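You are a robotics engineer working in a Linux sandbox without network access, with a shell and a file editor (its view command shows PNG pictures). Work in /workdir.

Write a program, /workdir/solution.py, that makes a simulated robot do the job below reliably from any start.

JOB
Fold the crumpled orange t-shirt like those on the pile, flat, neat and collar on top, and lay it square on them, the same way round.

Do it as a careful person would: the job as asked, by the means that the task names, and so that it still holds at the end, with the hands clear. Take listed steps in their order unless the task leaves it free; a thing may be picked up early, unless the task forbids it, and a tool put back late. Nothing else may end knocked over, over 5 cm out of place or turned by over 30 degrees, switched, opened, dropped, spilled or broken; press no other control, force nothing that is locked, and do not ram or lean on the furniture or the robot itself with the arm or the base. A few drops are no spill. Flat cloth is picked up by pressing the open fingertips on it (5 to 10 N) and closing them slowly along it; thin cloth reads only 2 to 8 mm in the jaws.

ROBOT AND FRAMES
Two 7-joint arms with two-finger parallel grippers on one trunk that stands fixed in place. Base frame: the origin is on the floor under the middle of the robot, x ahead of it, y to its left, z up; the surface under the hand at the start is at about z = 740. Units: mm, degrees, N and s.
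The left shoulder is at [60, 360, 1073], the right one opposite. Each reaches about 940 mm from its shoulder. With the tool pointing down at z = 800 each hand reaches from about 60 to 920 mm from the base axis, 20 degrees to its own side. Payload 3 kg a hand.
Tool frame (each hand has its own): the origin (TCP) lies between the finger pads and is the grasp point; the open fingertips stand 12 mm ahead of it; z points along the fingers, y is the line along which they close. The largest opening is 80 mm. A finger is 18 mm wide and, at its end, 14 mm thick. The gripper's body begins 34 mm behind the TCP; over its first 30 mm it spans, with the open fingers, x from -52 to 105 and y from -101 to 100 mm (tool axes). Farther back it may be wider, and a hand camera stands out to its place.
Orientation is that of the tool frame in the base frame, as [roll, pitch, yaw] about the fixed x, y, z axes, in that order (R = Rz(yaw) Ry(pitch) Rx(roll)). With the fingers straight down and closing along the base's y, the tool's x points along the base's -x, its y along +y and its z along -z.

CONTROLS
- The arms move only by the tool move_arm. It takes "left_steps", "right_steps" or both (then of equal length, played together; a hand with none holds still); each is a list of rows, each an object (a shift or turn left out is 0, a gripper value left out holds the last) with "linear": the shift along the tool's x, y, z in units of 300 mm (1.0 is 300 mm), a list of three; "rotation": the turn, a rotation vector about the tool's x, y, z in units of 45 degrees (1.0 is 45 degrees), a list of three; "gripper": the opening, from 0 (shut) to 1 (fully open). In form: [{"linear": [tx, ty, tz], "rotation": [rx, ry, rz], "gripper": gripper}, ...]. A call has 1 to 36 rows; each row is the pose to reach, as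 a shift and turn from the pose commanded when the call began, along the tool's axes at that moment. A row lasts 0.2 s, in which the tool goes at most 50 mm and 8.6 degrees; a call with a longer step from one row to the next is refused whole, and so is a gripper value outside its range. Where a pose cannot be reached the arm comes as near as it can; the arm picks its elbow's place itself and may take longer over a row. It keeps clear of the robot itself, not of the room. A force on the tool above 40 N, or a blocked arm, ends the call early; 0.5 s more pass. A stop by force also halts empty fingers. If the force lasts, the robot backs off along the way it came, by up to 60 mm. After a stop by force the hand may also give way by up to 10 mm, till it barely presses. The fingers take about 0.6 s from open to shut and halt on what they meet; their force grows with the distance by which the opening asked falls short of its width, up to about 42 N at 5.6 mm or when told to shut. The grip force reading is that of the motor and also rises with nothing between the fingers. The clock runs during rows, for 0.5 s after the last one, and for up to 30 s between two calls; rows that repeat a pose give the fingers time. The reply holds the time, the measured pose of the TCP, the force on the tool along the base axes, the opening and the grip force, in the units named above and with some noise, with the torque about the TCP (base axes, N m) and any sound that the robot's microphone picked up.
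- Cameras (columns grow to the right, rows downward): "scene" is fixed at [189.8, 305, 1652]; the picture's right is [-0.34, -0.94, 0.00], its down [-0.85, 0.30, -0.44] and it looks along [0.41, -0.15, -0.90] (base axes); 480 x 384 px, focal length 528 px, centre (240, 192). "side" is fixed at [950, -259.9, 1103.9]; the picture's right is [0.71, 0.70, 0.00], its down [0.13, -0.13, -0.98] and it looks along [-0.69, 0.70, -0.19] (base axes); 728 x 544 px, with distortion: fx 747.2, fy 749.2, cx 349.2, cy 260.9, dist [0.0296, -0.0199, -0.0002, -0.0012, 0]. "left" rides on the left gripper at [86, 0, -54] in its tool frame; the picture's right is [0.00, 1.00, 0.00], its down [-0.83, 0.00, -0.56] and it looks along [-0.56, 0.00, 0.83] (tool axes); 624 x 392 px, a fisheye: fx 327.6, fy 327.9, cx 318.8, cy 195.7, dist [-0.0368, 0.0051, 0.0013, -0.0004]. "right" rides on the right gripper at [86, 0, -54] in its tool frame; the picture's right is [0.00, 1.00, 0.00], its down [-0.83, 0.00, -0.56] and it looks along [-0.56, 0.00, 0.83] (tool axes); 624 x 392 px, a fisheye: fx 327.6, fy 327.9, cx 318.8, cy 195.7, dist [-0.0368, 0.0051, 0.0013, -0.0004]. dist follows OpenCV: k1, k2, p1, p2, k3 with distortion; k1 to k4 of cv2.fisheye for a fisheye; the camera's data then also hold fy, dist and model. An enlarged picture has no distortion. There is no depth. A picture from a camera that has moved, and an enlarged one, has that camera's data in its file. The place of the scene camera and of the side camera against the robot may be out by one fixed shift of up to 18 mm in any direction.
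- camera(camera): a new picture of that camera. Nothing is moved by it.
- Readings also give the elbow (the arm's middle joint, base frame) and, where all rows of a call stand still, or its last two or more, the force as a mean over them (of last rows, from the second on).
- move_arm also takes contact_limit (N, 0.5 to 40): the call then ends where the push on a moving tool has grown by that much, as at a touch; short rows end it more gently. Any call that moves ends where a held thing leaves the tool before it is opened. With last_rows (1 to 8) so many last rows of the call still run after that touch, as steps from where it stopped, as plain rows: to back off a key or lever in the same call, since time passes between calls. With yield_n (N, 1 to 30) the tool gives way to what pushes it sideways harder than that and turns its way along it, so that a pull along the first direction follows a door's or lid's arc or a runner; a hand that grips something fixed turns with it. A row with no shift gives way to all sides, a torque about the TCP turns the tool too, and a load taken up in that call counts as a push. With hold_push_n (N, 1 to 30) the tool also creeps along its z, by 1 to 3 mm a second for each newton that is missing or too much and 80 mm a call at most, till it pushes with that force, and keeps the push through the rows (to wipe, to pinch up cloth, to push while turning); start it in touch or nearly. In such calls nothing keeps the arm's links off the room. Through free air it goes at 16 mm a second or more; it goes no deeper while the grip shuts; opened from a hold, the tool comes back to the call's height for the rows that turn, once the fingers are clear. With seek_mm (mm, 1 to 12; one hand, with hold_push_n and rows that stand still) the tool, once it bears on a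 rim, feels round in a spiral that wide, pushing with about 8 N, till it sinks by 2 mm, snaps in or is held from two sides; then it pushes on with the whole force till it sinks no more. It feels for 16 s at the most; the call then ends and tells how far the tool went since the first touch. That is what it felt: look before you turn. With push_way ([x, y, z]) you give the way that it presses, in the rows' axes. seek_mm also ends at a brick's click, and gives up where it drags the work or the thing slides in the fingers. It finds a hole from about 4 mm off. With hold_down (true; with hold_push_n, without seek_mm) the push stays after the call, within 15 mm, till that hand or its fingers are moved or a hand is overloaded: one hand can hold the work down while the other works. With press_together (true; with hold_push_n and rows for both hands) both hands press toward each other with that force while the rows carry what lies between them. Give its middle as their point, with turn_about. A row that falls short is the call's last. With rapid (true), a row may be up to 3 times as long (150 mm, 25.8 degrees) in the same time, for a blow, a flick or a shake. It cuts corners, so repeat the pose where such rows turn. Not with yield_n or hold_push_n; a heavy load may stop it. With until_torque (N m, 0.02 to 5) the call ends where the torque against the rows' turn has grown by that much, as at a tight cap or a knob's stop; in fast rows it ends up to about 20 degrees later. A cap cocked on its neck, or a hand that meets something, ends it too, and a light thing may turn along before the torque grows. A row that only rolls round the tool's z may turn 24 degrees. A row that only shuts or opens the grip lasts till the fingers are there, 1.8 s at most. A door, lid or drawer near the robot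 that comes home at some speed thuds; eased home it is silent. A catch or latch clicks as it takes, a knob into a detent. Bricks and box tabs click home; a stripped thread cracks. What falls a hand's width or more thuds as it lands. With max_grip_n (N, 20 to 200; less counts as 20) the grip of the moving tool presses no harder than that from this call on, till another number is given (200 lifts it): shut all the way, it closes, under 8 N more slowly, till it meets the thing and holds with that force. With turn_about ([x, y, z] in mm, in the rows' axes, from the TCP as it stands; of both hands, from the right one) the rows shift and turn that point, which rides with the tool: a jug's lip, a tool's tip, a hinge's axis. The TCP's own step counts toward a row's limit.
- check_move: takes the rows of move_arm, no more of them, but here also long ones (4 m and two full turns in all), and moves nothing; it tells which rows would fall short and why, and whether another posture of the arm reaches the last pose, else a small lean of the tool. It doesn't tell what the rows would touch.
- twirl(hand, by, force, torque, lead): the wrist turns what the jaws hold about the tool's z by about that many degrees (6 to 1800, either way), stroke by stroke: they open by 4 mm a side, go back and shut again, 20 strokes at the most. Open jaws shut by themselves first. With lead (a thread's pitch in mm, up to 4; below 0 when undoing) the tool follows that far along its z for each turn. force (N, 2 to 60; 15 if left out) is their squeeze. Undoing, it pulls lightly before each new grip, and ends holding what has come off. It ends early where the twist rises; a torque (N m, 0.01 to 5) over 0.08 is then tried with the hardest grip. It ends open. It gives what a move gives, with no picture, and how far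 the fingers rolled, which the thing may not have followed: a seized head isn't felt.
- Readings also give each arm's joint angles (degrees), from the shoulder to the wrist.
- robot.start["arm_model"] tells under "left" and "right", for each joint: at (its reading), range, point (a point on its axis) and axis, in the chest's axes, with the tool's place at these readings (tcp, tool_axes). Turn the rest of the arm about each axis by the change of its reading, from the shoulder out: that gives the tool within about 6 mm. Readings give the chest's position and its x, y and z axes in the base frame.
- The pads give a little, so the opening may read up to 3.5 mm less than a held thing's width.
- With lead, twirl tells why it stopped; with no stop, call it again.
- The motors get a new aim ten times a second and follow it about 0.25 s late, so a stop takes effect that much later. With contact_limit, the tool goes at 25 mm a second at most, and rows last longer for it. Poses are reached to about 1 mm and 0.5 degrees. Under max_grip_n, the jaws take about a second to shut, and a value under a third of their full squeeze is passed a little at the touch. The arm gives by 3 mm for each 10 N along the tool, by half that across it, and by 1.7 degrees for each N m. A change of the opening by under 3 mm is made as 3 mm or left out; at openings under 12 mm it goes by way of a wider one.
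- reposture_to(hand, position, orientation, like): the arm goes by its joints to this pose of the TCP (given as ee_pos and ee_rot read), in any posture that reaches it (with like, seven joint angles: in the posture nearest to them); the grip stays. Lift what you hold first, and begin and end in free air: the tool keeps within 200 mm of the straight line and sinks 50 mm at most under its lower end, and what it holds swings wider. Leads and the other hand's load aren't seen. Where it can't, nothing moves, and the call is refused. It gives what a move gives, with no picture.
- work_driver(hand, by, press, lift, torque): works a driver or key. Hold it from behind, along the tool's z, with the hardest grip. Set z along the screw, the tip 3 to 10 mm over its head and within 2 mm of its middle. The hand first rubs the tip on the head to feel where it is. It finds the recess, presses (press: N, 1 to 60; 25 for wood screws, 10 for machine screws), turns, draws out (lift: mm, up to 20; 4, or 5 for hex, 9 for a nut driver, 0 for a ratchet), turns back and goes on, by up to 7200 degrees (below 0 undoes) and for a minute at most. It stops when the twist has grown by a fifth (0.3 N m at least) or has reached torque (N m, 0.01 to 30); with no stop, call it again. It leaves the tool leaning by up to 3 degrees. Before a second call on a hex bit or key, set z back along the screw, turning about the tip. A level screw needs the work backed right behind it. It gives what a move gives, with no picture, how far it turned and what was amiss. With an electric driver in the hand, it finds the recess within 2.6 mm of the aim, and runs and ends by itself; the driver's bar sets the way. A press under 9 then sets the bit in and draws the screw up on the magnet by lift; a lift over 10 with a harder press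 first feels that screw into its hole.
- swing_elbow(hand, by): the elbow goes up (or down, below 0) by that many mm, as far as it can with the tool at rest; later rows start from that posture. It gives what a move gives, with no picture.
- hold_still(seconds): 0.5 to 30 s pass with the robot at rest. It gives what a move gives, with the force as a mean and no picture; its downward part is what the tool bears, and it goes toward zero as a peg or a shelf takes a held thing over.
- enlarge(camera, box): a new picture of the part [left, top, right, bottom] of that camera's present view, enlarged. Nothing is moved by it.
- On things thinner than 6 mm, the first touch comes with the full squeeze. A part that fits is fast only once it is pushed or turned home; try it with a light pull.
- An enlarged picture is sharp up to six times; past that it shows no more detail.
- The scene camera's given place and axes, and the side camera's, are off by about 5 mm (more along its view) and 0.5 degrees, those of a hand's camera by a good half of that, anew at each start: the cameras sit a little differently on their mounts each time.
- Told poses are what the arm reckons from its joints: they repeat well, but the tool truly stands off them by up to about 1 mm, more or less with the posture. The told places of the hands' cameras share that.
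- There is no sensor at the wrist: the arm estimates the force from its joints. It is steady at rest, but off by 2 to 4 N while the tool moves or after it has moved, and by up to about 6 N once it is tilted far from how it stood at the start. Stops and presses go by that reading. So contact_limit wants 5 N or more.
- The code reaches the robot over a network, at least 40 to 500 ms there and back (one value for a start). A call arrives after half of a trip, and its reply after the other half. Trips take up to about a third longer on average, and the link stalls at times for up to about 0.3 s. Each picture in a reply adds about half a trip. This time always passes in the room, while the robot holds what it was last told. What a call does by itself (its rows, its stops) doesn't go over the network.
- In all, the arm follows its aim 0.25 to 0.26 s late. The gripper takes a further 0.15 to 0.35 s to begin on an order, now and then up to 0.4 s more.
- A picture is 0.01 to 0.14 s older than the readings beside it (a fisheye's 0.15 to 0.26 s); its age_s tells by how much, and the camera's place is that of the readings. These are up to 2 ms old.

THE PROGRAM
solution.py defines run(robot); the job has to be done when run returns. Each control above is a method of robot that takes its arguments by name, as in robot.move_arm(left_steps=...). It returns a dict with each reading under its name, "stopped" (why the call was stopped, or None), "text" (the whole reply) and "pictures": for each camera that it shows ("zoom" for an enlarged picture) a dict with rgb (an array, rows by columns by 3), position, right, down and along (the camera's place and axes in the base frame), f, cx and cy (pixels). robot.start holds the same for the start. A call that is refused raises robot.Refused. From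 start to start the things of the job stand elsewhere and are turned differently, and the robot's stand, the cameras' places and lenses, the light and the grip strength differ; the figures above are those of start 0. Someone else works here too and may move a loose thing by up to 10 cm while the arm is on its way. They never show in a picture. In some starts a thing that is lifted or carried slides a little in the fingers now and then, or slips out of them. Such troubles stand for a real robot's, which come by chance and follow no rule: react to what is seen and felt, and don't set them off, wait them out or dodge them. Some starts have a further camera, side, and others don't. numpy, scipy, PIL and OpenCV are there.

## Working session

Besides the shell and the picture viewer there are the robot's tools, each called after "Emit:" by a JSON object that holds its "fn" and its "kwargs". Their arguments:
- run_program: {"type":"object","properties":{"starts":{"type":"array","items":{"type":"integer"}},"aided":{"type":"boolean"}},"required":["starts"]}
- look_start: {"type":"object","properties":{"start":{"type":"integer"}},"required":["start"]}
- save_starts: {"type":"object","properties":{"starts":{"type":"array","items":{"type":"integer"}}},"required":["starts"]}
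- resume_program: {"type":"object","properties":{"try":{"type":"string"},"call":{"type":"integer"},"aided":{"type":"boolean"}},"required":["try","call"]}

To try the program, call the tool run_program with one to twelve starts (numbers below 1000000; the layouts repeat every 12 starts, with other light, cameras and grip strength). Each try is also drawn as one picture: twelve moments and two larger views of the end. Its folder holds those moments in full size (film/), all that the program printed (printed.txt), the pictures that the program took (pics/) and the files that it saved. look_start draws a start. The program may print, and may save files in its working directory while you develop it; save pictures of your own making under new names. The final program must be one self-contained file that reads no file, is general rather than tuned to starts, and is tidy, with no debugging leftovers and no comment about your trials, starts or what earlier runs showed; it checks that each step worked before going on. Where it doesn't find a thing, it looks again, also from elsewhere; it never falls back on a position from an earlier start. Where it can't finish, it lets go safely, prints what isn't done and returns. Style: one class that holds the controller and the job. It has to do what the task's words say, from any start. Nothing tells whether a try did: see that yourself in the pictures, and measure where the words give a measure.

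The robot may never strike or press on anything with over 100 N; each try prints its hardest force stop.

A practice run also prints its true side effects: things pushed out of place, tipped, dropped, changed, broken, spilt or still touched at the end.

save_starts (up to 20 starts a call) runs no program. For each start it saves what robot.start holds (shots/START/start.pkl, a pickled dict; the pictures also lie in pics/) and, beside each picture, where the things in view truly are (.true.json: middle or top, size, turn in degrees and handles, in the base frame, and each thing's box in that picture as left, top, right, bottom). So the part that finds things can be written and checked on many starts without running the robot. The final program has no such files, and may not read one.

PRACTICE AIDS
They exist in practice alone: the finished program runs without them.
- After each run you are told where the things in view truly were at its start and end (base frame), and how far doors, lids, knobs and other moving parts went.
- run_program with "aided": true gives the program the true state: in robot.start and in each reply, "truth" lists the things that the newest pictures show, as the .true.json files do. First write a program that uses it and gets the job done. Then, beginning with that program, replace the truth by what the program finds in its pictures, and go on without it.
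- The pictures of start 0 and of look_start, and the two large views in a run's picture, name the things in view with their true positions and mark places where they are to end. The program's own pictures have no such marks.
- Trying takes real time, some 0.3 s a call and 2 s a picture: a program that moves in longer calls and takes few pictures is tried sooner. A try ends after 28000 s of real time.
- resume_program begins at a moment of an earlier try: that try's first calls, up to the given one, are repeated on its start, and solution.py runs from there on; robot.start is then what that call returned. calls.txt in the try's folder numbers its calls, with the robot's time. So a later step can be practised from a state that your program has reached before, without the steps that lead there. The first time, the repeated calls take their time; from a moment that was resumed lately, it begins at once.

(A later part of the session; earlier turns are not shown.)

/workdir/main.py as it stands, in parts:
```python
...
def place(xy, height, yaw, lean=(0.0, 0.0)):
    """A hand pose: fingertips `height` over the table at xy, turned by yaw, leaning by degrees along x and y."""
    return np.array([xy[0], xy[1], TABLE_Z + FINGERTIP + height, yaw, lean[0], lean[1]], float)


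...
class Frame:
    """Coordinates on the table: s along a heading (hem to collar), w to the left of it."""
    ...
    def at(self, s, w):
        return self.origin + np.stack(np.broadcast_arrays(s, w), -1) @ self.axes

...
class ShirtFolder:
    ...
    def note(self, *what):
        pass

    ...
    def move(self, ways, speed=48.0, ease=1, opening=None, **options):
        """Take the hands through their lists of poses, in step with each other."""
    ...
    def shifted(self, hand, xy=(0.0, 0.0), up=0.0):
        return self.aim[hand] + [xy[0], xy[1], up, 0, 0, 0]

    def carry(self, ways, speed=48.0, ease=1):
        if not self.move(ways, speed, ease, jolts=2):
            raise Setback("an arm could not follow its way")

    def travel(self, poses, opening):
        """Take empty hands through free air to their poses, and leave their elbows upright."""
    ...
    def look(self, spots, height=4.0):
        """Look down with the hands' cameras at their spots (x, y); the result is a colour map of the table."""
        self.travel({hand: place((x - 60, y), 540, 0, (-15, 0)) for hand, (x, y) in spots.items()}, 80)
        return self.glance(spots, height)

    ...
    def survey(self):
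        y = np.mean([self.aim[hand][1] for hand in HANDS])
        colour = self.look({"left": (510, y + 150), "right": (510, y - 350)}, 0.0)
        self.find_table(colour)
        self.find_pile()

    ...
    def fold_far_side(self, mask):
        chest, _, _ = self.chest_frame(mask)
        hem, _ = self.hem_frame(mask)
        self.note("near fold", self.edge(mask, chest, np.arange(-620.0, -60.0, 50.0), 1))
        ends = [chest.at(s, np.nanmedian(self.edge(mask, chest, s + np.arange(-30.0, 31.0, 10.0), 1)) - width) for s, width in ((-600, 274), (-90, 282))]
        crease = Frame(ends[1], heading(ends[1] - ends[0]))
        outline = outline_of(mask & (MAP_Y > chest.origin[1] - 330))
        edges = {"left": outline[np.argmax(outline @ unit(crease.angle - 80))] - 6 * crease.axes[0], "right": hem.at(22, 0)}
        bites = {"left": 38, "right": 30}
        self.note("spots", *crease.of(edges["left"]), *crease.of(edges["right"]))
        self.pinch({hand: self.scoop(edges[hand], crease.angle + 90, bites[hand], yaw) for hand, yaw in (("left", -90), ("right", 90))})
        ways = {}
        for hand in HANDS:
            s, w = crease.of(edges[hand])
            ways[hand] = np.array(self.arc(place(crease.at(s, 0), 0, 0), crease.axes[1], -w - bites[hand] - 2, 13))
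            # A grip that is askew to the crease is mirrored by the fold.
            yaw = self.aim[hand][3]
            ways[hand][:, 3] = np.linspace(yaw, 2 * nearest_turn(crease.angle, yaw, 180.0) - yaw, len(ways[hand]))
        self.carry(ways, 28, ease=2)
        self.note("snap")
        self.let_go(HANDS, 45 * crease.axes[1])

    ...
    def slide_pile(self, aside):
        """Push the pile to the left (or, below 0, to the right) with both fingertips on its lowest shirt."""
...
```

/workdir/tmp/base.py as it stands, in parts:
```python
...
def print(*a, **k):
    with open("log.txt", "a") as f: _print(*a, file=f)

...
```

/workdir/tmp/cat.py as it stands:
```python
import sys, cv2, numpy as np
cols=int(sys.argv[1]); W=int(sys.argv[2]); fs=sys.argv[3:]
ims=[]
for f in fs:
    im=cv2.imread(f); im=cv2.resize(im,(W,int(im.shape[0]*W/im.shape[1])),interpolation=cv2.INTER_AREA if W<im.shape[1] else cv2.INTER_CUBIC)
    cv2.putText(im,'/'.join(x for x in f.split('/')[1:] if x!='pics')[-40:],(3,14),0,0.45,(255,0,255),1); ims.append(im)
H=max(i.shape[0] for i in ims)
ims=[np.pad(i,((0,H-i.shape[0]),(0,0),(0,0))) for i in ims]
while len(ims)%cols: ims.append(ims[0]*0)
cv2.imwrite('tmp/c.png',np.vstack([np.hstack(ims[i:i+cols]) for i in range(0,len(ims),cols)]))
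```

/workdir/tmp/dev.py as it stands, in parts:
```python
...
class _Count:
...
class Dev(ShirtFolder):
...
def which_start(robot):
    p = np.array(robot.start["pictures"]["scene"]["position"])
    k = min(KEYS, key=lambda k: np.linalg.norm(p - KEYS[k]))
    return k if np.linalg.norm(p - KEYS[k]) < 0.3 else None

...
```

View /workdir/tmp/c.png

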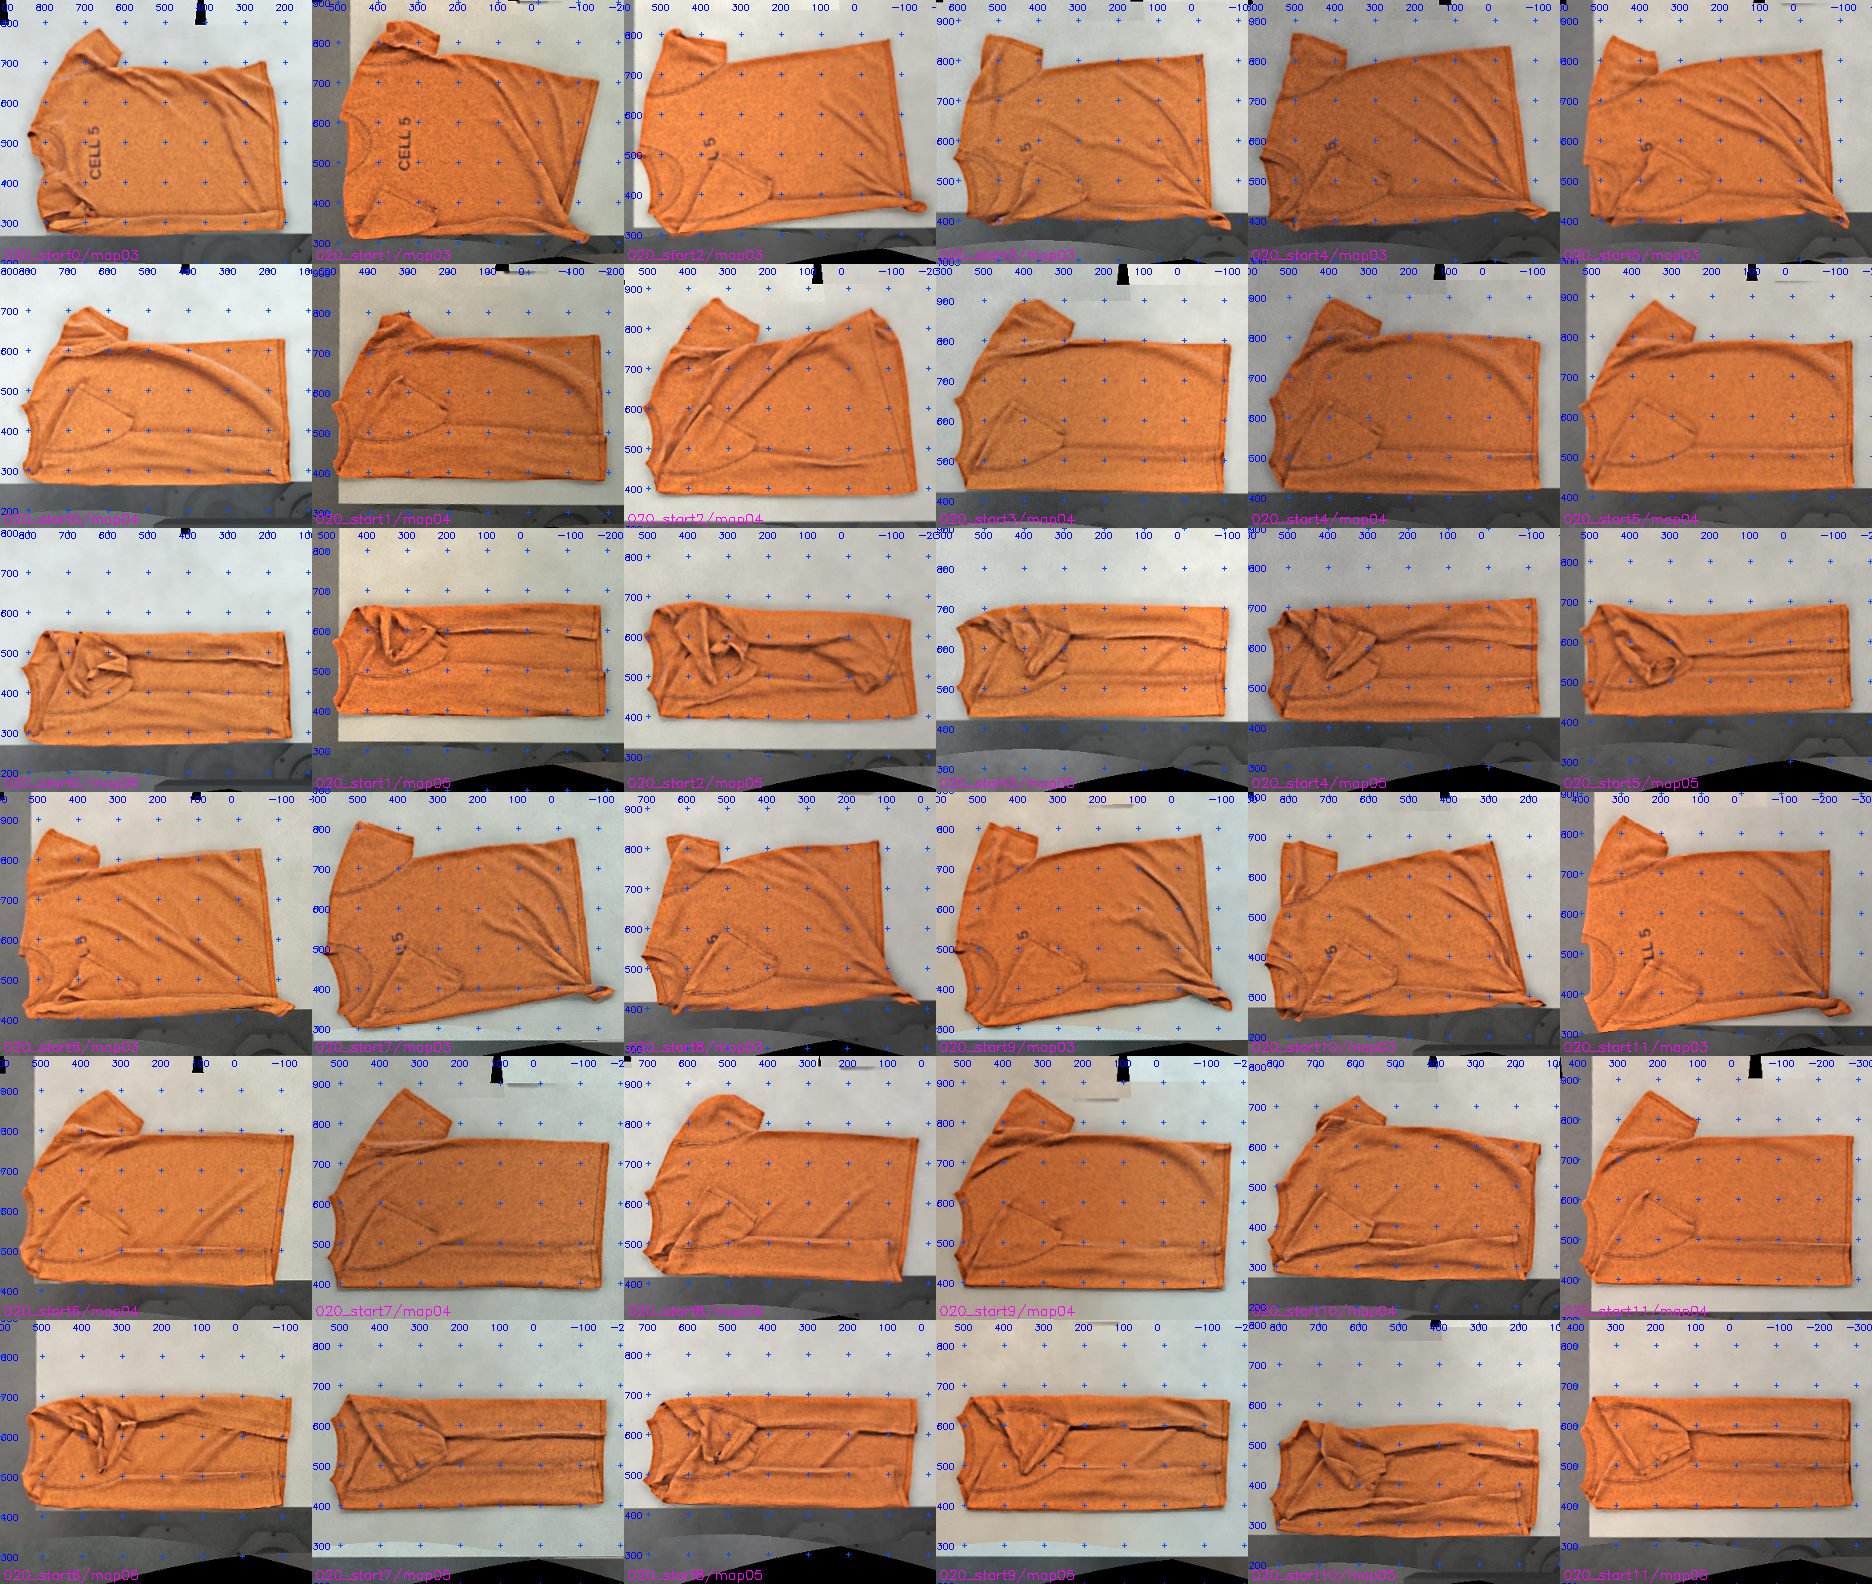

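```bash
cd /workdir && for s in 0 1 2 3 4 5 6 7 8 9 10 11; do echo "== $s"; grep -E '!!|refused' runs/020_start$s/log.txt | grep -v "contact\|touch" | sed -e 's/the force on the tool passed its limit at/F/; s/ (the readings are from after the stop); the commanded pose is now the measured one//' | cut -c1-330 | head -4; done
```

```text
== 0
  #81 t=202.8 (1707) l[516,378,771] F[1,-2,1] o40.3 j[-6,143,14,-190] r[295,414,768] F[0,-1,-1] o40.3 j[35,43,64,93] !! ['left hand SHORT: row 1 (row 1: the arm would meet the other arm; short by 10.0 mm and 0.0 degrees)']
  #82 t=205.2 (1733) l[516,378,879] F[1,-2,0] o40.3 j[-19,146,29,-184] r[296,414,888] F[-1,0,-1] o40.3 j[64,50,79,96] !! ['left hand SHORT: row 3 (row 3: the arm would meet the other arm; short by 11.0 mm and 0.0 degrees)']
  #83 t=210.0 (1748) l[386,362,1194] F[0,-3,2] o80.1 j[-1,132,94,-42] r[428,32,975] F[0,-1,-2] o80.1 j[94,124,77,20] !! ['stopped in row 20 (right hand): the arm was blocked (upper arm on something outside); the commanded pose is now the measured one']
  #89 t=229.9 (1770) l[497,381,907] F[-1,-2,-1] o54.1 j[-85,147,37,-152] r[308,355,902] F[-1,0,-1] o54.1 j[43,77,63,82] !! ['left hand SHORT: row 22 (row 22: the arm would meet the other arm; short by 6.0 mm and 2.0 degrees)']
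== 1
  #143 t=308.4 (2487) l[453,350,1291] F[0,1,0] o80.1 j[-17,102,110,6] r[533,-226,763] F[0,2,-1] o80.1 j[-4,122,53,-28] !! ['stopped in row 11 (right hand): F 40 N']
  #144 t=310.3 (2506) l[452,350,1291] F[0,1,0] o80.1 j[-17,102,110,6] r[534,-301,767] F[-1,3,-2] o80.1 j[-8,128,47,-30] !! ['stopped in row 7 (right hand): F 40 N']
  #145 t=311.5 (2518) l[453,349,1291] F[-1,2,0] o80.1 j[-17,102,110,6] r[535,-336,768] F[-3,2,-2] o80.1 j[-10,129,45,-31] !! ['stopped in row 4 (right hand): F 40 N']
== 2
  #145 t=340.8 (2585) l[451,348,1292] F[2,0,1] o79.9 j[-16,102,110,6] r[534,-252,767] F[0,-2,-2] o79.5 j[-3,124,51,-29] !! ['stopped in row 14 (right hand): F 40 N']
== 3
== 4
  #129 t=276.3 (2172) l[449,350,1291] F[0,0,2] o80.0 j[4,103,110,0] r[638,-146,768] F[2,-1,-1] o79.8 j[8,91,69,-35] !! ['stopped in row 16 (right hand): F 40 N']
  #130 t=277.3 (2183) l[449,350,1291] F[0,0,1] o80.0 j[4,103,110,0] r[640,-168,769] F[2,-2,0] o79.8 j[7,95,66,-35] !! ['stopped in row 3 (right hand): F 40 N']
== 5
  #143 t=293.9 (2345) l[447,351,1290] F[1,0,0] o80.1 j[11,104,109,-2] r[642,-212,767] F[0,1,2] o80.1 j[6,98,64,-36] !! ['stopped in row 20 (right hand): F 40 N']
  #144 t=294.9 (2359) l[446,352,1290] F[1,-1,2] o80.1 j[11,104,109,-2] r[644,-234,768] F[2,2,2] o80.1 j[5,100,62,-37] !! ['stopped in row 3 (right hand): F 40 N']
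  #145 t=296.4 (2377) l[447,351,1290] F[2,-1,1] o80.1 j[11,104,109,-2] r[646,-287,769] F[0,2,3] o80.1 j[3,104,59,-38] !! ['stopped in row 4 (right hand): F 40 N']
== 6
  #135 t=287.5 (2472) l[448,348,1291] F[-2,0,-1] o79.6 j[2,103,110,1] r[645,-216,769] F[-1,-3,-3] o80.1 j[4,99,62,-38] !! ['stopped in row 21 (right hand): F 40 N']
  #136 t=288.8 (2488) l[448,348,1291] F[-2,0,1] o79.6 j[2,103,110,1] r[647,-260,770] F[1,-3,-1] o80.1 j[2,102,58,-39] !! ['stopped in row 4 (right hand): F 40 N']
  #137 t=289.9 (2498) l[447,348,1291] F[-2,1,0] o79.6 j[2,103,110,1] r[648,-278,770] F[2,-4,-3] o80.1 j[1,105,56,-39] !! ['stopped in row 3 (right hand): F 40 N']
== 7
== 8
== 9
== 10
  #76 t=162.0 (1465) l[519,365,794] F[2,-1,0] o3.8 j[-11,144,17,-190] r[304,407,779] F[-1,0,0] o3.6 j[11,46,60,87] !! ['left hand SHORT: row 12 (row 12: the arm would meet the other arm; short by 13.0 mm and 0.0 degrees)']
== 11
refused it found no way there; nothing moved
```

```bash
cd /workdir && for s in 0 1 2 3 4 5 6 7 8 9 11; do echo "== $s $(head -1 runs/020_start$s/log.txt | tr -d "'A-Z_:")"; awk '/^map 7/{f=1} /^map 8/{f=0} f{print} ' runs/020_start$s/log.txt | grep -E "^(packet|corners)" | tr '\n' ' '; echo; awk '/^map 7/{f=1} /^map 8/{f=0} f{print} ' runs/020_start$s/log.txt | awk '/^dip left/{f=1} f{print}' | sed -e 's/ j\[[^]]*\]//g; s/([0-9]*) //' | cut -c1-110 | head -7 | awk 'NR<=2{printf "%s ",$0; next} NR!=5{print}'; done; python tmp/cat.py 2 940 runs/020_start{1,2,3,4,5,6,7,8,9,11}/hands07.png
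```

```text
== 0 variant { 1.0,  1.0,  44.0,  28.0,  20.0}
packet [400.  111.3] 89.0 334.0 284.3 6.0 corners [ 293. -115.] [321. 116.] 
dip left 29.9 dip right 30.5   #94 t=237.8 l[520,384,781] F[1,-2,0] o54.1 r[290,418,788] F[-1,0,0] o54.1 !! ['right hand SHORT: row 1 (row 
  #95 t=240.4 l[520,361,782] F[2,0,0] o2.2 r[298,396,788] F[-1,0,-1] o3.1
  #97 t=242.7 l[520,361,786] F[2,-2,-2] o2.2 r[298,396,788] F[-1,0,-1] o3.1
  #98 t=248.6 l[520,361,786] F[2,-2,-2] o40.1 r[298,396,788] F[-1,0,-1] o3.1
== 1 variant { 0.4,  0.5,  54.0,  40.0,  45.0}
packet [539.6  27.7] 89.6 340.0 291.2 -3.3 corners [ 298. -108.] [338. 115.] 
dip left 2.6 dip right 3.5   #105 t=234.6 l[650,304,758] F[1,1,4] o64.0 r[429,344,759] F[2,1,2] o64.0
  #106 t=237.1 l[650,290,760] F[0,4,10] o5.2 r[430,332,762] F[1,4,8] o6.6
  #108 t=240.4 l[650,250,855] F[-1,1,0] o5.2 r[423,253,857] F[2,1,1] o6.3
  #111 t=249.5 l[308,-114,1095] F[1,1,-1] o4.9 r[308,-336,1099] F[2,2,2] o5.9
== 2 variant { 1.0,  1.0,  44.0,  40.0,  20.0}
packet [558.4  62.5] 93.9 351.0 296.1 2.0 corners [ 323. -117.] [323. 115.] 
dip left 3.9 dip right -0.2   #107 t=256.3 l[655,376,757] F[-1,-1,6] o53.6 r[423,359,758] F[0,1,3] o53.6
  #108 t=259.4 l[657,355,759] F[1,4,8] o8.5 r[425,338,759] F[0,2,4] o7.0
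  #110 t=262.4 l[661,306,861] F[1,2,1] o7.0 r[425,290,862] F[0,0,-1] o4.8
  #113 t=272.4 l[286,-76,1115] F[1,1,1] o6.7 r[294,-312,1116] F[0,0,-1] o4.8
== 3 variant { 0.4,  1.0,  54.0,  28.0,  45.0}
packet [585.7  30.6] 91.5 344.0 279.6 -6.9 corners [333. -95.] [325. 108.] 
dip left 2.9 dip right 2.6   #97 t=210.2 l[673,345,757] F[-1,-1,7] o64.1 r[467,331,760] F[0,1,4] o64.1
  #98 t=212.7 l[674,318,759] F[0,3,10] o7.2 r[469,304,762] F[1,2,6] o7.4
  #100 t=215.2 l[676,266,860] F[-1,0,-1] o6.5 r[470,261,860] F[-1,0,-1] o7.2
  #103 t=224.1 l[400,-66,1104] F[0,1,-1] o6.0 r[402,-271,1105] F[0,1,0] o7.2
== 4 variant { 1.0,  0.5,  44.0,  40.0,  45.0}
packet [581.6  36.1] 94.4 352.0 290.2 -4.5 corners [ 319. -113.] [332. 111.] 
dip left 7.4 dip right 0.1   #93 t=209.8 l[671,346,760] F[0,0,0] o54.0 r[446,341,758] F[3,-1,0] o54.0
  #94 t=212.2 l[672,336,761] F[-1,2,7] o6.7 r[446,331,760] F[2,0,4] o7.3
  #96 t=214.6 l[677,284,864] F[1,1,1] o5.7 r[450,264,863] F[3,-2,1] o6.1
  #99 t=222.7 l[392,-52,1107] F[0,0,-1] o5.2 r[401,-280,1108] F[0,-1,0] o4.8
== 5 variant { 0.4,  1.0,  44.0,  28.0,  45.0}
packet [562.4  37.4] 91.8 347.0 273.9 2.3 corners [ 318. -114.] [327. 109.] 
dip left 5.7 dip right 2.6   #98 t=213.1 l[668,342,759] F[1,0,4] o54.0 r[447,345,759] F[0,1,7] o54.0
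  #99 t=215.5 l[669,321,760] F[2,4,9] o6.6 r[447,324,760] F[0,5,8] o8.1
  #101 t=217.9 l[671,278,863] F[2,-1,0] o5.1 r[446,270,861] F[0,2,0] o6.9
  #104 t=226.2 l[399,-60,1108] F[2,1,0] o5.1 r[408,-289,1105] F[-2,2,-1] o6.6
== 6 variant { 1.0,  0.5,  54.0,  28.0,  20.0}
packet [588.1  61.3] 87.8 348.0 285.4 -10.4 corners [ 333. -103.] [321. 105.] 
dip left 3.3 dip right 2.9   #97 t=214.5 l[703,368,758] F[-2,0,5] o64.0 r[496,364,760] F[1,-3,4] o64.2
  #98 t=216.9 l[703,356,759] F[-2,2,7] o7.8 r[505,356,762] F[1,-1,7] o6.8
  #100 t=220.4 l[702,288,860] F[-4,-2,-1] o7.0 r[490,296,860] F[3,-2,-1] o6.8
  #103 t=229.4 l[406,-54,1101] F[-2,-1,2] o7.0 r[414,-263,1101] F[1,0,-1] o6.5
== 7 variant { 0.4,  0.5,  54.0,  40.0,  20.0}
packet [534.  41.] 90.0 355.0 286.0 0.0 corners [ 322. -117.] [331. 113.] 
dip left 5.1 dip right 0.6   #97 t=234.0 l[651,341,759] F[-1,0,2] o63.8 r[421,350,759] F[0,3,2] o63.6
  #98 t=241.6 l[652,327,762] F[1,0,10] o8.8 r[421,336,760] F[0,1,6] o7.7
  #100 t=244.5 l[653,273,861] F[0,0,1] o7.7 r[419,272,859] F[1,2,-1] o7.5
  #103 t=254.5 l[258,-68,1113] F[-1,-1,-1] o7.5 r[265,-303,1109] F[1,1,-2] o7.0
== 8 variant { 1.0,  1.0,  54.0,  40.0,  45.0}
packet [558.9  29.2] 88.1 341.0 278.6 -6.5 corners [ 319. -103.] [322. 107.] 
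dip left 2.9 dip right 5.5   #95 t=240.9 l[672,323,758] F[0,0,3] o64.0 r[461,333,761] F[2,-1,3] o63.7
  #96 t=247.9 l[672,296,758] F[-1,4,8] o7.0 r[460,306,763] F[2,2,6] o7.3
  #98 t=250.8 l[671,252,856] F[1,0,-2] o6.5 r[458,259,859] F[1,-1,-1] o6.5
  #101 t=260.4 l[406,-57,1095] F[0,1,0] o6.2 r[409,-270,1097] F[1,0,-1] o6.2
== 9 variant { 1.0,  1.0,  44.0,  28.0,  45.0}
packet [550.3  32.9] 92.3 350.0 296.6 -3.2 corners [ 327. -115.] [335. 118.] 
dip left 5.6 dip right 1.3   #95 t=213.9 l[653,348,758] F[-2,0,3] o54.0 r[418,346,758] F[-1,2,5] o53.8
  #96 t=216.4 l[655,325,760] F[-1,1,6] o6.2 r[419,325,759] F[-1,3,8] o6.7
  #98 t=219.0 l[658,281,866] F[-1,1,-1] o5.3 r[421,272,866] F[0,0,1] o4.8
  #101 t=228.6 l[253,-59,1126] F[-1,-1,-1] o4.6 r[257,-296,1127] F[-2,1,-2] o4.8
== 11 variant { 1.0,  0.5,  54.0,  28.0,  45.0}
packet [515.6  53.4] 85.9 348.0 283.8 1.5 corners [ 327. -117.] [334. 115.] 
dip left 2.7 dip right 3.4   #99 t=212.0 l[655,348,757] F[-1,-2,7] o63.6 r[427,373,760] F[0,0,3] o63.9
  #100 t=215.3 l[655,334,759] F[-2,-4,10] o7.3 r[432,360,762] F[-1,1,6] o6.6
  #102 t=217.9 l[650,279,860] F[-2,0,0] o4.4 r[417,296,861] F[0,0,0] o6.5
  #105 t=226.8 l[302,-72,1109] F[-2,-1,1] o4.2 r[304,-304,1113] F[1,-1,0] o6.5
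```

View /workdir/tmp/c.png

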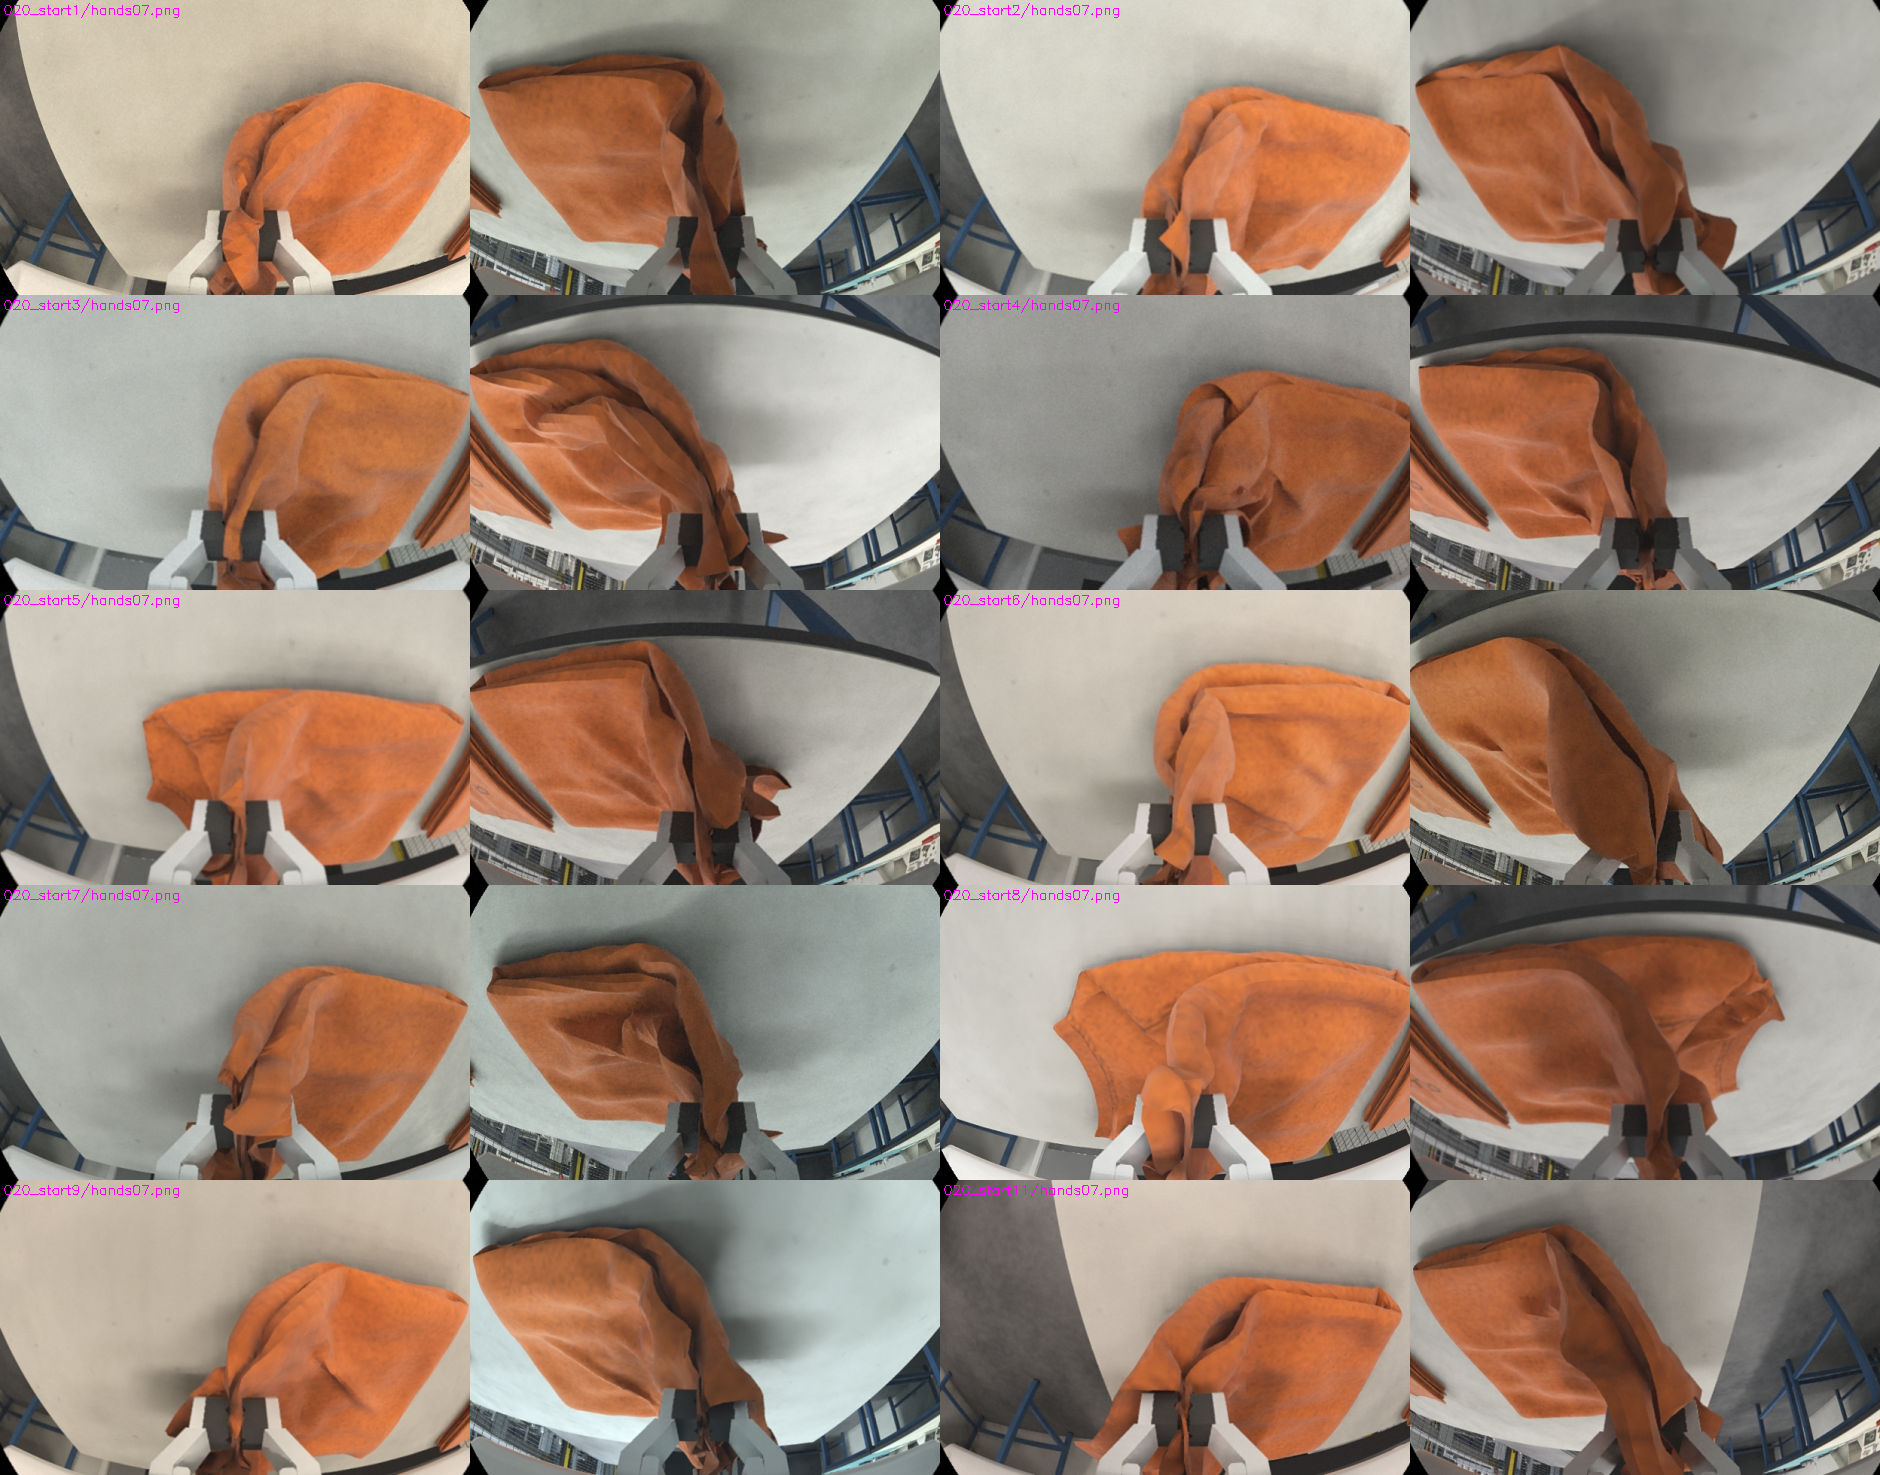

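```bash
cd /workdir && for r in 019 020; do for s in 0 1 2 3 4 5 6 7 8 9 10 11; do echo -n "$r/$s "; awk '/^map 3/{f=1} /^map 5/{f=0} f{print} ' runs/${r}_start$s/log.txt | grep -E "^(chest|hem|spots|near)" | sed -E 's/\[[^]]{5,16}\] //g; s/near fold//; s/\. / /g' | tr '\n' ' '; echo; done; done; python tmp/grid.py 020 1,3,4,6,8,9 2,3,4 0.85 370 350
```

```text
019/0 chest 112.5 68.35856 65.76396 hem 97.3 3.7 3.5 spots 539.4 chest 87.0 94.817986 54.409187 hem 86.9 4.5 1.2  [108 111 115 120 125 129 130 133 135 138 140 145.] spots -89.4 -204.5 -566.5 -78.2 
019/1 chest 99.0 55.446434 76.39615 hem 84.5 10.2 -2.9 spots 576.5 chest 90.0 66.93855 66.891556 hem 93.0 7.7 0.5  [ 92  96  99 103 104 107 111 112 115 115 115 116.] spots -95.0 -180.6 -568.9 -84.8 
019/2 chest 99.0 95.5517 73.99524 hem 90.8 3.3 0.5 spots 592.1 chest 88.5 94.24642 78.83418 hem 90.0 2.9 1.0  [124 126 131 134 138 141 142 141 143 144 149 151.] spots -104.8 -221.3 -574.1 -91.1 
019/3 chest 103.5 67.485634 78.446144 hem 93.1 0.9 -2.5 spots 567.5 chest 88.5 85.93951 72.939804 hem 90.6 5.6 1.9  [112 116 119 122 124 125 126 127 127 126 131 131.] spots -101.8 -204.5 -560.7 -93.3 
019/4 chest 105.0 62.3772 37.553436 hem 99.3 1.3 0.0 spots 546.5 
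019/5 chest 100.5 54.205013 76.59298 hem 86.8 2.6 -0.4 spots 575.1 chest 90.0 91.671005 80.226776 hem 93.9 2.2 2.9  [103 107 111 115 120 124 127 131 132 136 136 140.] spots -101.7 -203.9 -566.5 -81.4 
019/6 
019/7 chest 103.5 78.57898 47.65013 hem 91.5 9.9 -6.9 spots 549.4 chest 85.5 85.017136 40.370003 hem 88.5 4.4 0.0  [ 82  84  90  96 104 110 116 120 124 128 136 137.] spots -90.7 -183.4 -551.5 -95.9 
019/8 chest 109.5 56.75589 52.20344 hem 95.7 2.5 1.9 spots 526.7 chest 88.5 76.086494 60.358574 hem 90.0 2.3 1.9  [104 108 111 114 118 121 124 125 125 128 129 129.] spots -100.0 -193.4 -560.9 -83.2 
019/9 chest 109.5 85.30967 87.15011 hem 97.2 2.2 0.0 spots 583.6 chest 90.0 93.66267 82.01731 hem 87.7 2.0 -0.8  [134 134 134 137 138 141 142 142 142 145 150 150.] spots -94.3 -218.3 -579.7 -79.3 
019/10 chest 97.5 79.46182 50.18924 hem 94.0 1.4 -0.8 spots 566.8 chest 90.0 84.446266 44.926018 hem 91.0 2.3 0.6  [118 122 122 125 126 129 130 133 134 137 138 141.] spots -90.0 -186.2 -565.3 -99.5 
019/11 chest 99.0 72.18512 84.2345 hem 84.2 1.9 -4.6 spots 578.8 chest 88.5 78.38698 64.34382 hem 89.9 5.4 1.4  [100 102 105 110 114 117 118 117 119 122 123 125.] spots -96.3 -190.1 -557.5 -92.8 
020/0 chest 96.0 52.834892 56.97989 hem 93.0 12.8 -4.5 spots 545.7 chest 88.5 82.26424 51.10444 hem 92.7 3.1 0.0  [ 98 102 103 106 108 109 112 113 113 116 115 113.] spots -71.7 -159.2 -537.7 -85.0 
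020/1 chest 96.0 45.53161 69.29699 hem 77.0 0.8 0.0 spots 568.0 chest 88.5 82.457825 34.51754 hem 91.0 2.0 -1.6  [ 92  92  95  96  98  97  96  97  99  98  99 103.] spots -80.4 -134.1 -551.4 -85.1 
020/2 chest 103.5 93.837616 70.148125 hem 97.6 2.7 0.7 spots 590.8 chest 90.0 76.237465 66.0543 hem 109.2 34.2 4.7  [141 141 141 141 141 141 141 141 138 141 138 138.] spots -93.5 -209.9 -496.8 -192.0 
020/3 chest 102.0 69.5966 69.88371 hem 93.6 2.6 0.7 spots 566.6 chest 88.5 85.739044 70.94532 hem 87.6 2.5 1.3  [130 132 133 132 134 133 134 133 135 136 135 137.] spots -94.1 -191.3 -571.6 -97.0 
020/4 chest 97.5 72.92302 43.126938 hem 96.5 4.1 -1.4 spots 570.3 chest 88.5 91.14319 31.951126 hem 86.5 7.9 -2.9  [128 132 135 136 142 143 144 143 145 144 143 143.] spots -75.5 -200.4 -561.4 -106.8 
020/5 chest 108.0 37.18562 72.77876 hem 94.8 2.0 0.0 spots 560.8 chest 88.5 83.84808 59.00209 hem 87.3 1.4 -3.8  [106 110 113 114 118 121 122 121 125 126 127 125.] spots -98.3 -197.2 -563.5 -90.9 
020/6 chest 99.0 69.34595 35.961666 hem 96.0 6.8 0.0 spots 562.2 chest 85.5 81.869385 52.4173 hem 90.1 7.2 9.1  [110 116 120 122 124 130 134 136 136 136 142 139.] spots -113.0 -197.1 -563.7 -107.4 
020/7 chest 105.0 87.99106 78.51972 hem 94.6 4.5 -1.9 spots 590.7 chest 87.0 92.73824 80.464645 hem 87.6 2.5 1.5  [116 118 119 120 123 125 130 133 135 138 142 143.] spots -94.7 -216.6 -582.2 -91.2 
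020/8 chest 100.5 55.786198 41.8442 hem 93.4 1.9 1.0 spots 529.1 chest 88.5 82.28963 68.24285 hem 86.2 1.9 2.9  [128 130 129 128 126 125 124 123 123 122 123 123.] spots -92.8 -172.3 -565.0 -88.9 
020/9 chest 103.5 86.16132 71.197044 hem 95.3 3.9 1.3 spots 571.7 chest 88.5 78.89343 69.141426 hem 84.6 0.2 -2.9  [134 138 139 138 140 141 142 141 141 144 143 145.] spots -86.4 -216.7 -576.1 -88.7 
020/10 chest 108.0 42.628986 54.11059 hem 99.1 5.9 -1.2 spots 541.8 chest 79.5 87.59421 28.706974 hem 80.8 1.5 -8.3  [ 48  58  69  76  85  99 104 111 118 126 131 136.] spots -100.3 -173.5 -525.8 -73.8 
020/11 chest 102.0 46.40209 60.251545 hem 90.0 6.3 1.0 spots 569.5 chest 90.0 80.8328 86.72446 hem 91.3 4.8 2.3  [129 129 129 129 126 126 126 126 125 125 125 122.] spots -85.2 -204.9 -569.6 -106.3 
```

View /workdir/tmp/c.png

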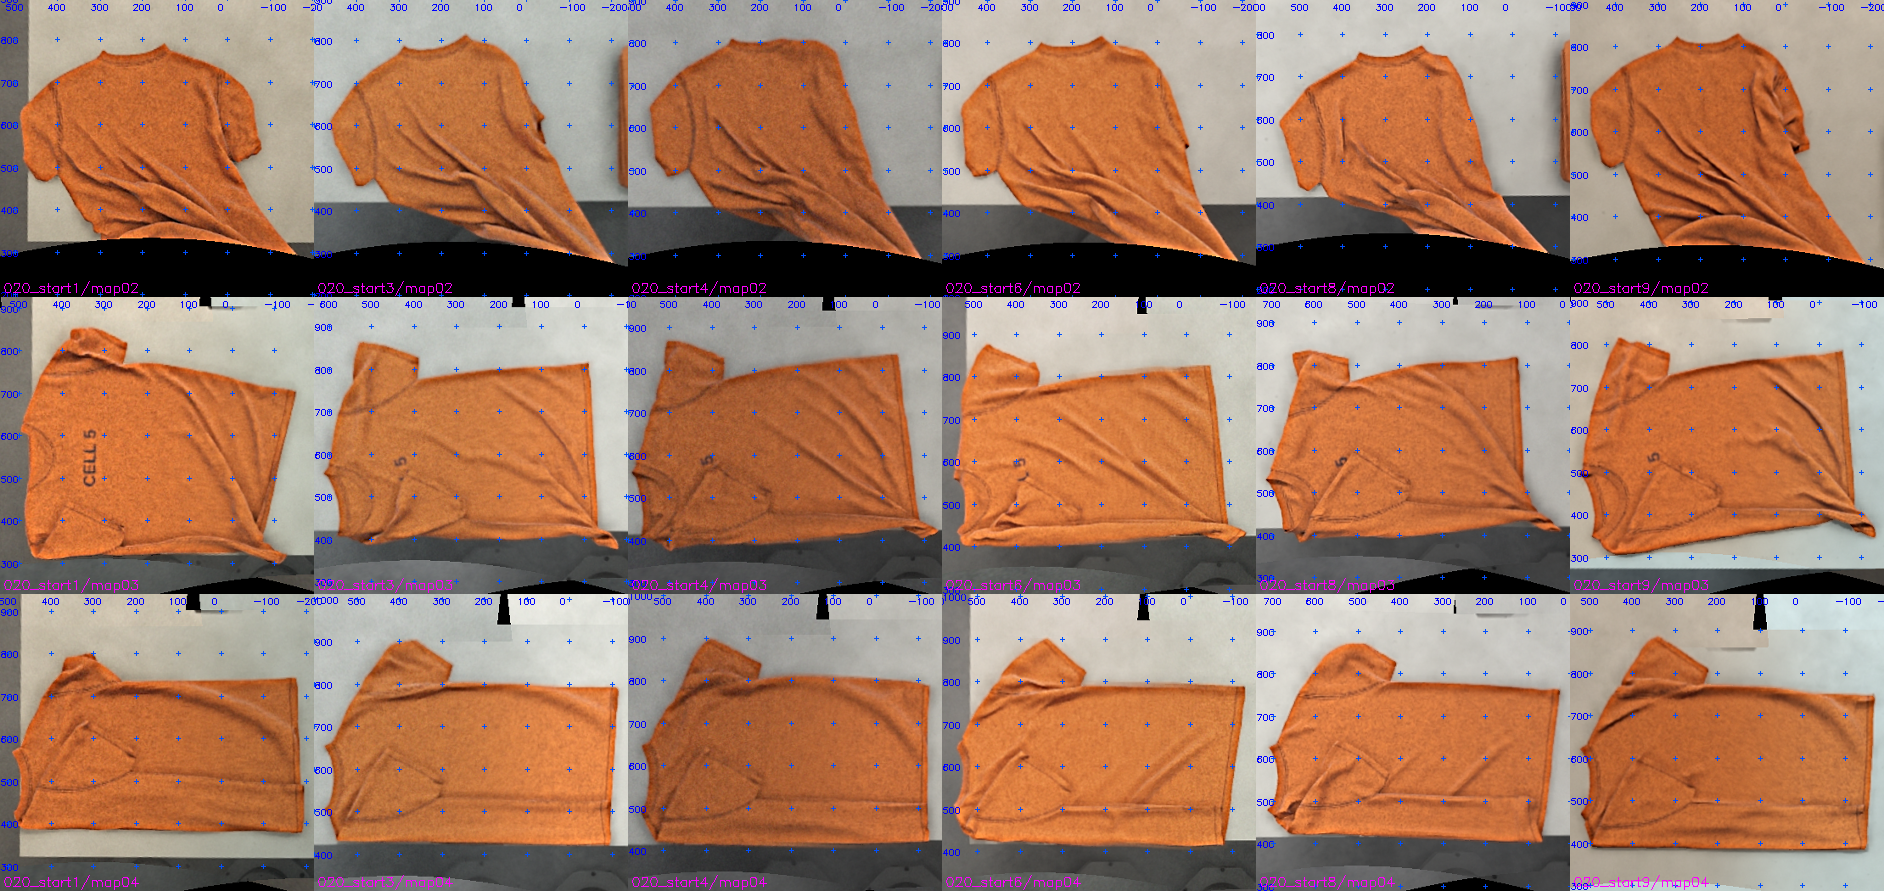

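```bash
cd /workdir && cat > tmp/probe_push.py <<'EOF'

def run(robot):
    k = which_start(robot)
    lean, height, speed, ramp = {0: (40, 9, 14, 0), 2: (40, 6, 5, 0), 3: (30, 6, 14, 0), 4: (30, 6, 6, 0), 8: (40, 5, 10, 5), 10: (40, 24, 14, 0), 12: (35, 7, 8, 0), 14: (40, 9, 5, 0), 15: (45, 26, 6, 0), 16: (20, 7, 14, 0)}[k]
    f = Dev(_Count(robot)); f.note("variant", lean, height, speed, ramp)
    f.survey()
    def truth():
        f.move({"right": [f.shifted("right", up=150)]}); f.look({"right": f.pile.origin}); f.note("truth", f.pile.origin, f.robot.pile)
    try:
        f.slide_pile(100); truth()
        for rep in range(2):
            reach = f.pile_size[1] / 2 + 19
            def pose(push, h): return place(f.pile.at(10, -(push - reach)), h, f.pile.angle + 89, -lean * f.pile.axes[1])
            f.travel({"right": pose(-20, 150)}, 80)
            f.carry({"right": [pose(-15, height)]}, 30, ease=2)
            f.carry({"right": [pose(170, height + ramp)]}, speed, ease=3)
            f.carry({"right": [pose(140, 14 + height), pose(120, 150)]}, 30)
            f.pile = Frame(f.pile.at(0, -170), f.pile.angle); truth()
            if rep == 0: f.slide_pile(170); truth()
    except Setback as e: print(e)
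EOF
cat main.py tmp/dev.py tmp/probe_push.py > solution.py
```

```text
(no output)
```

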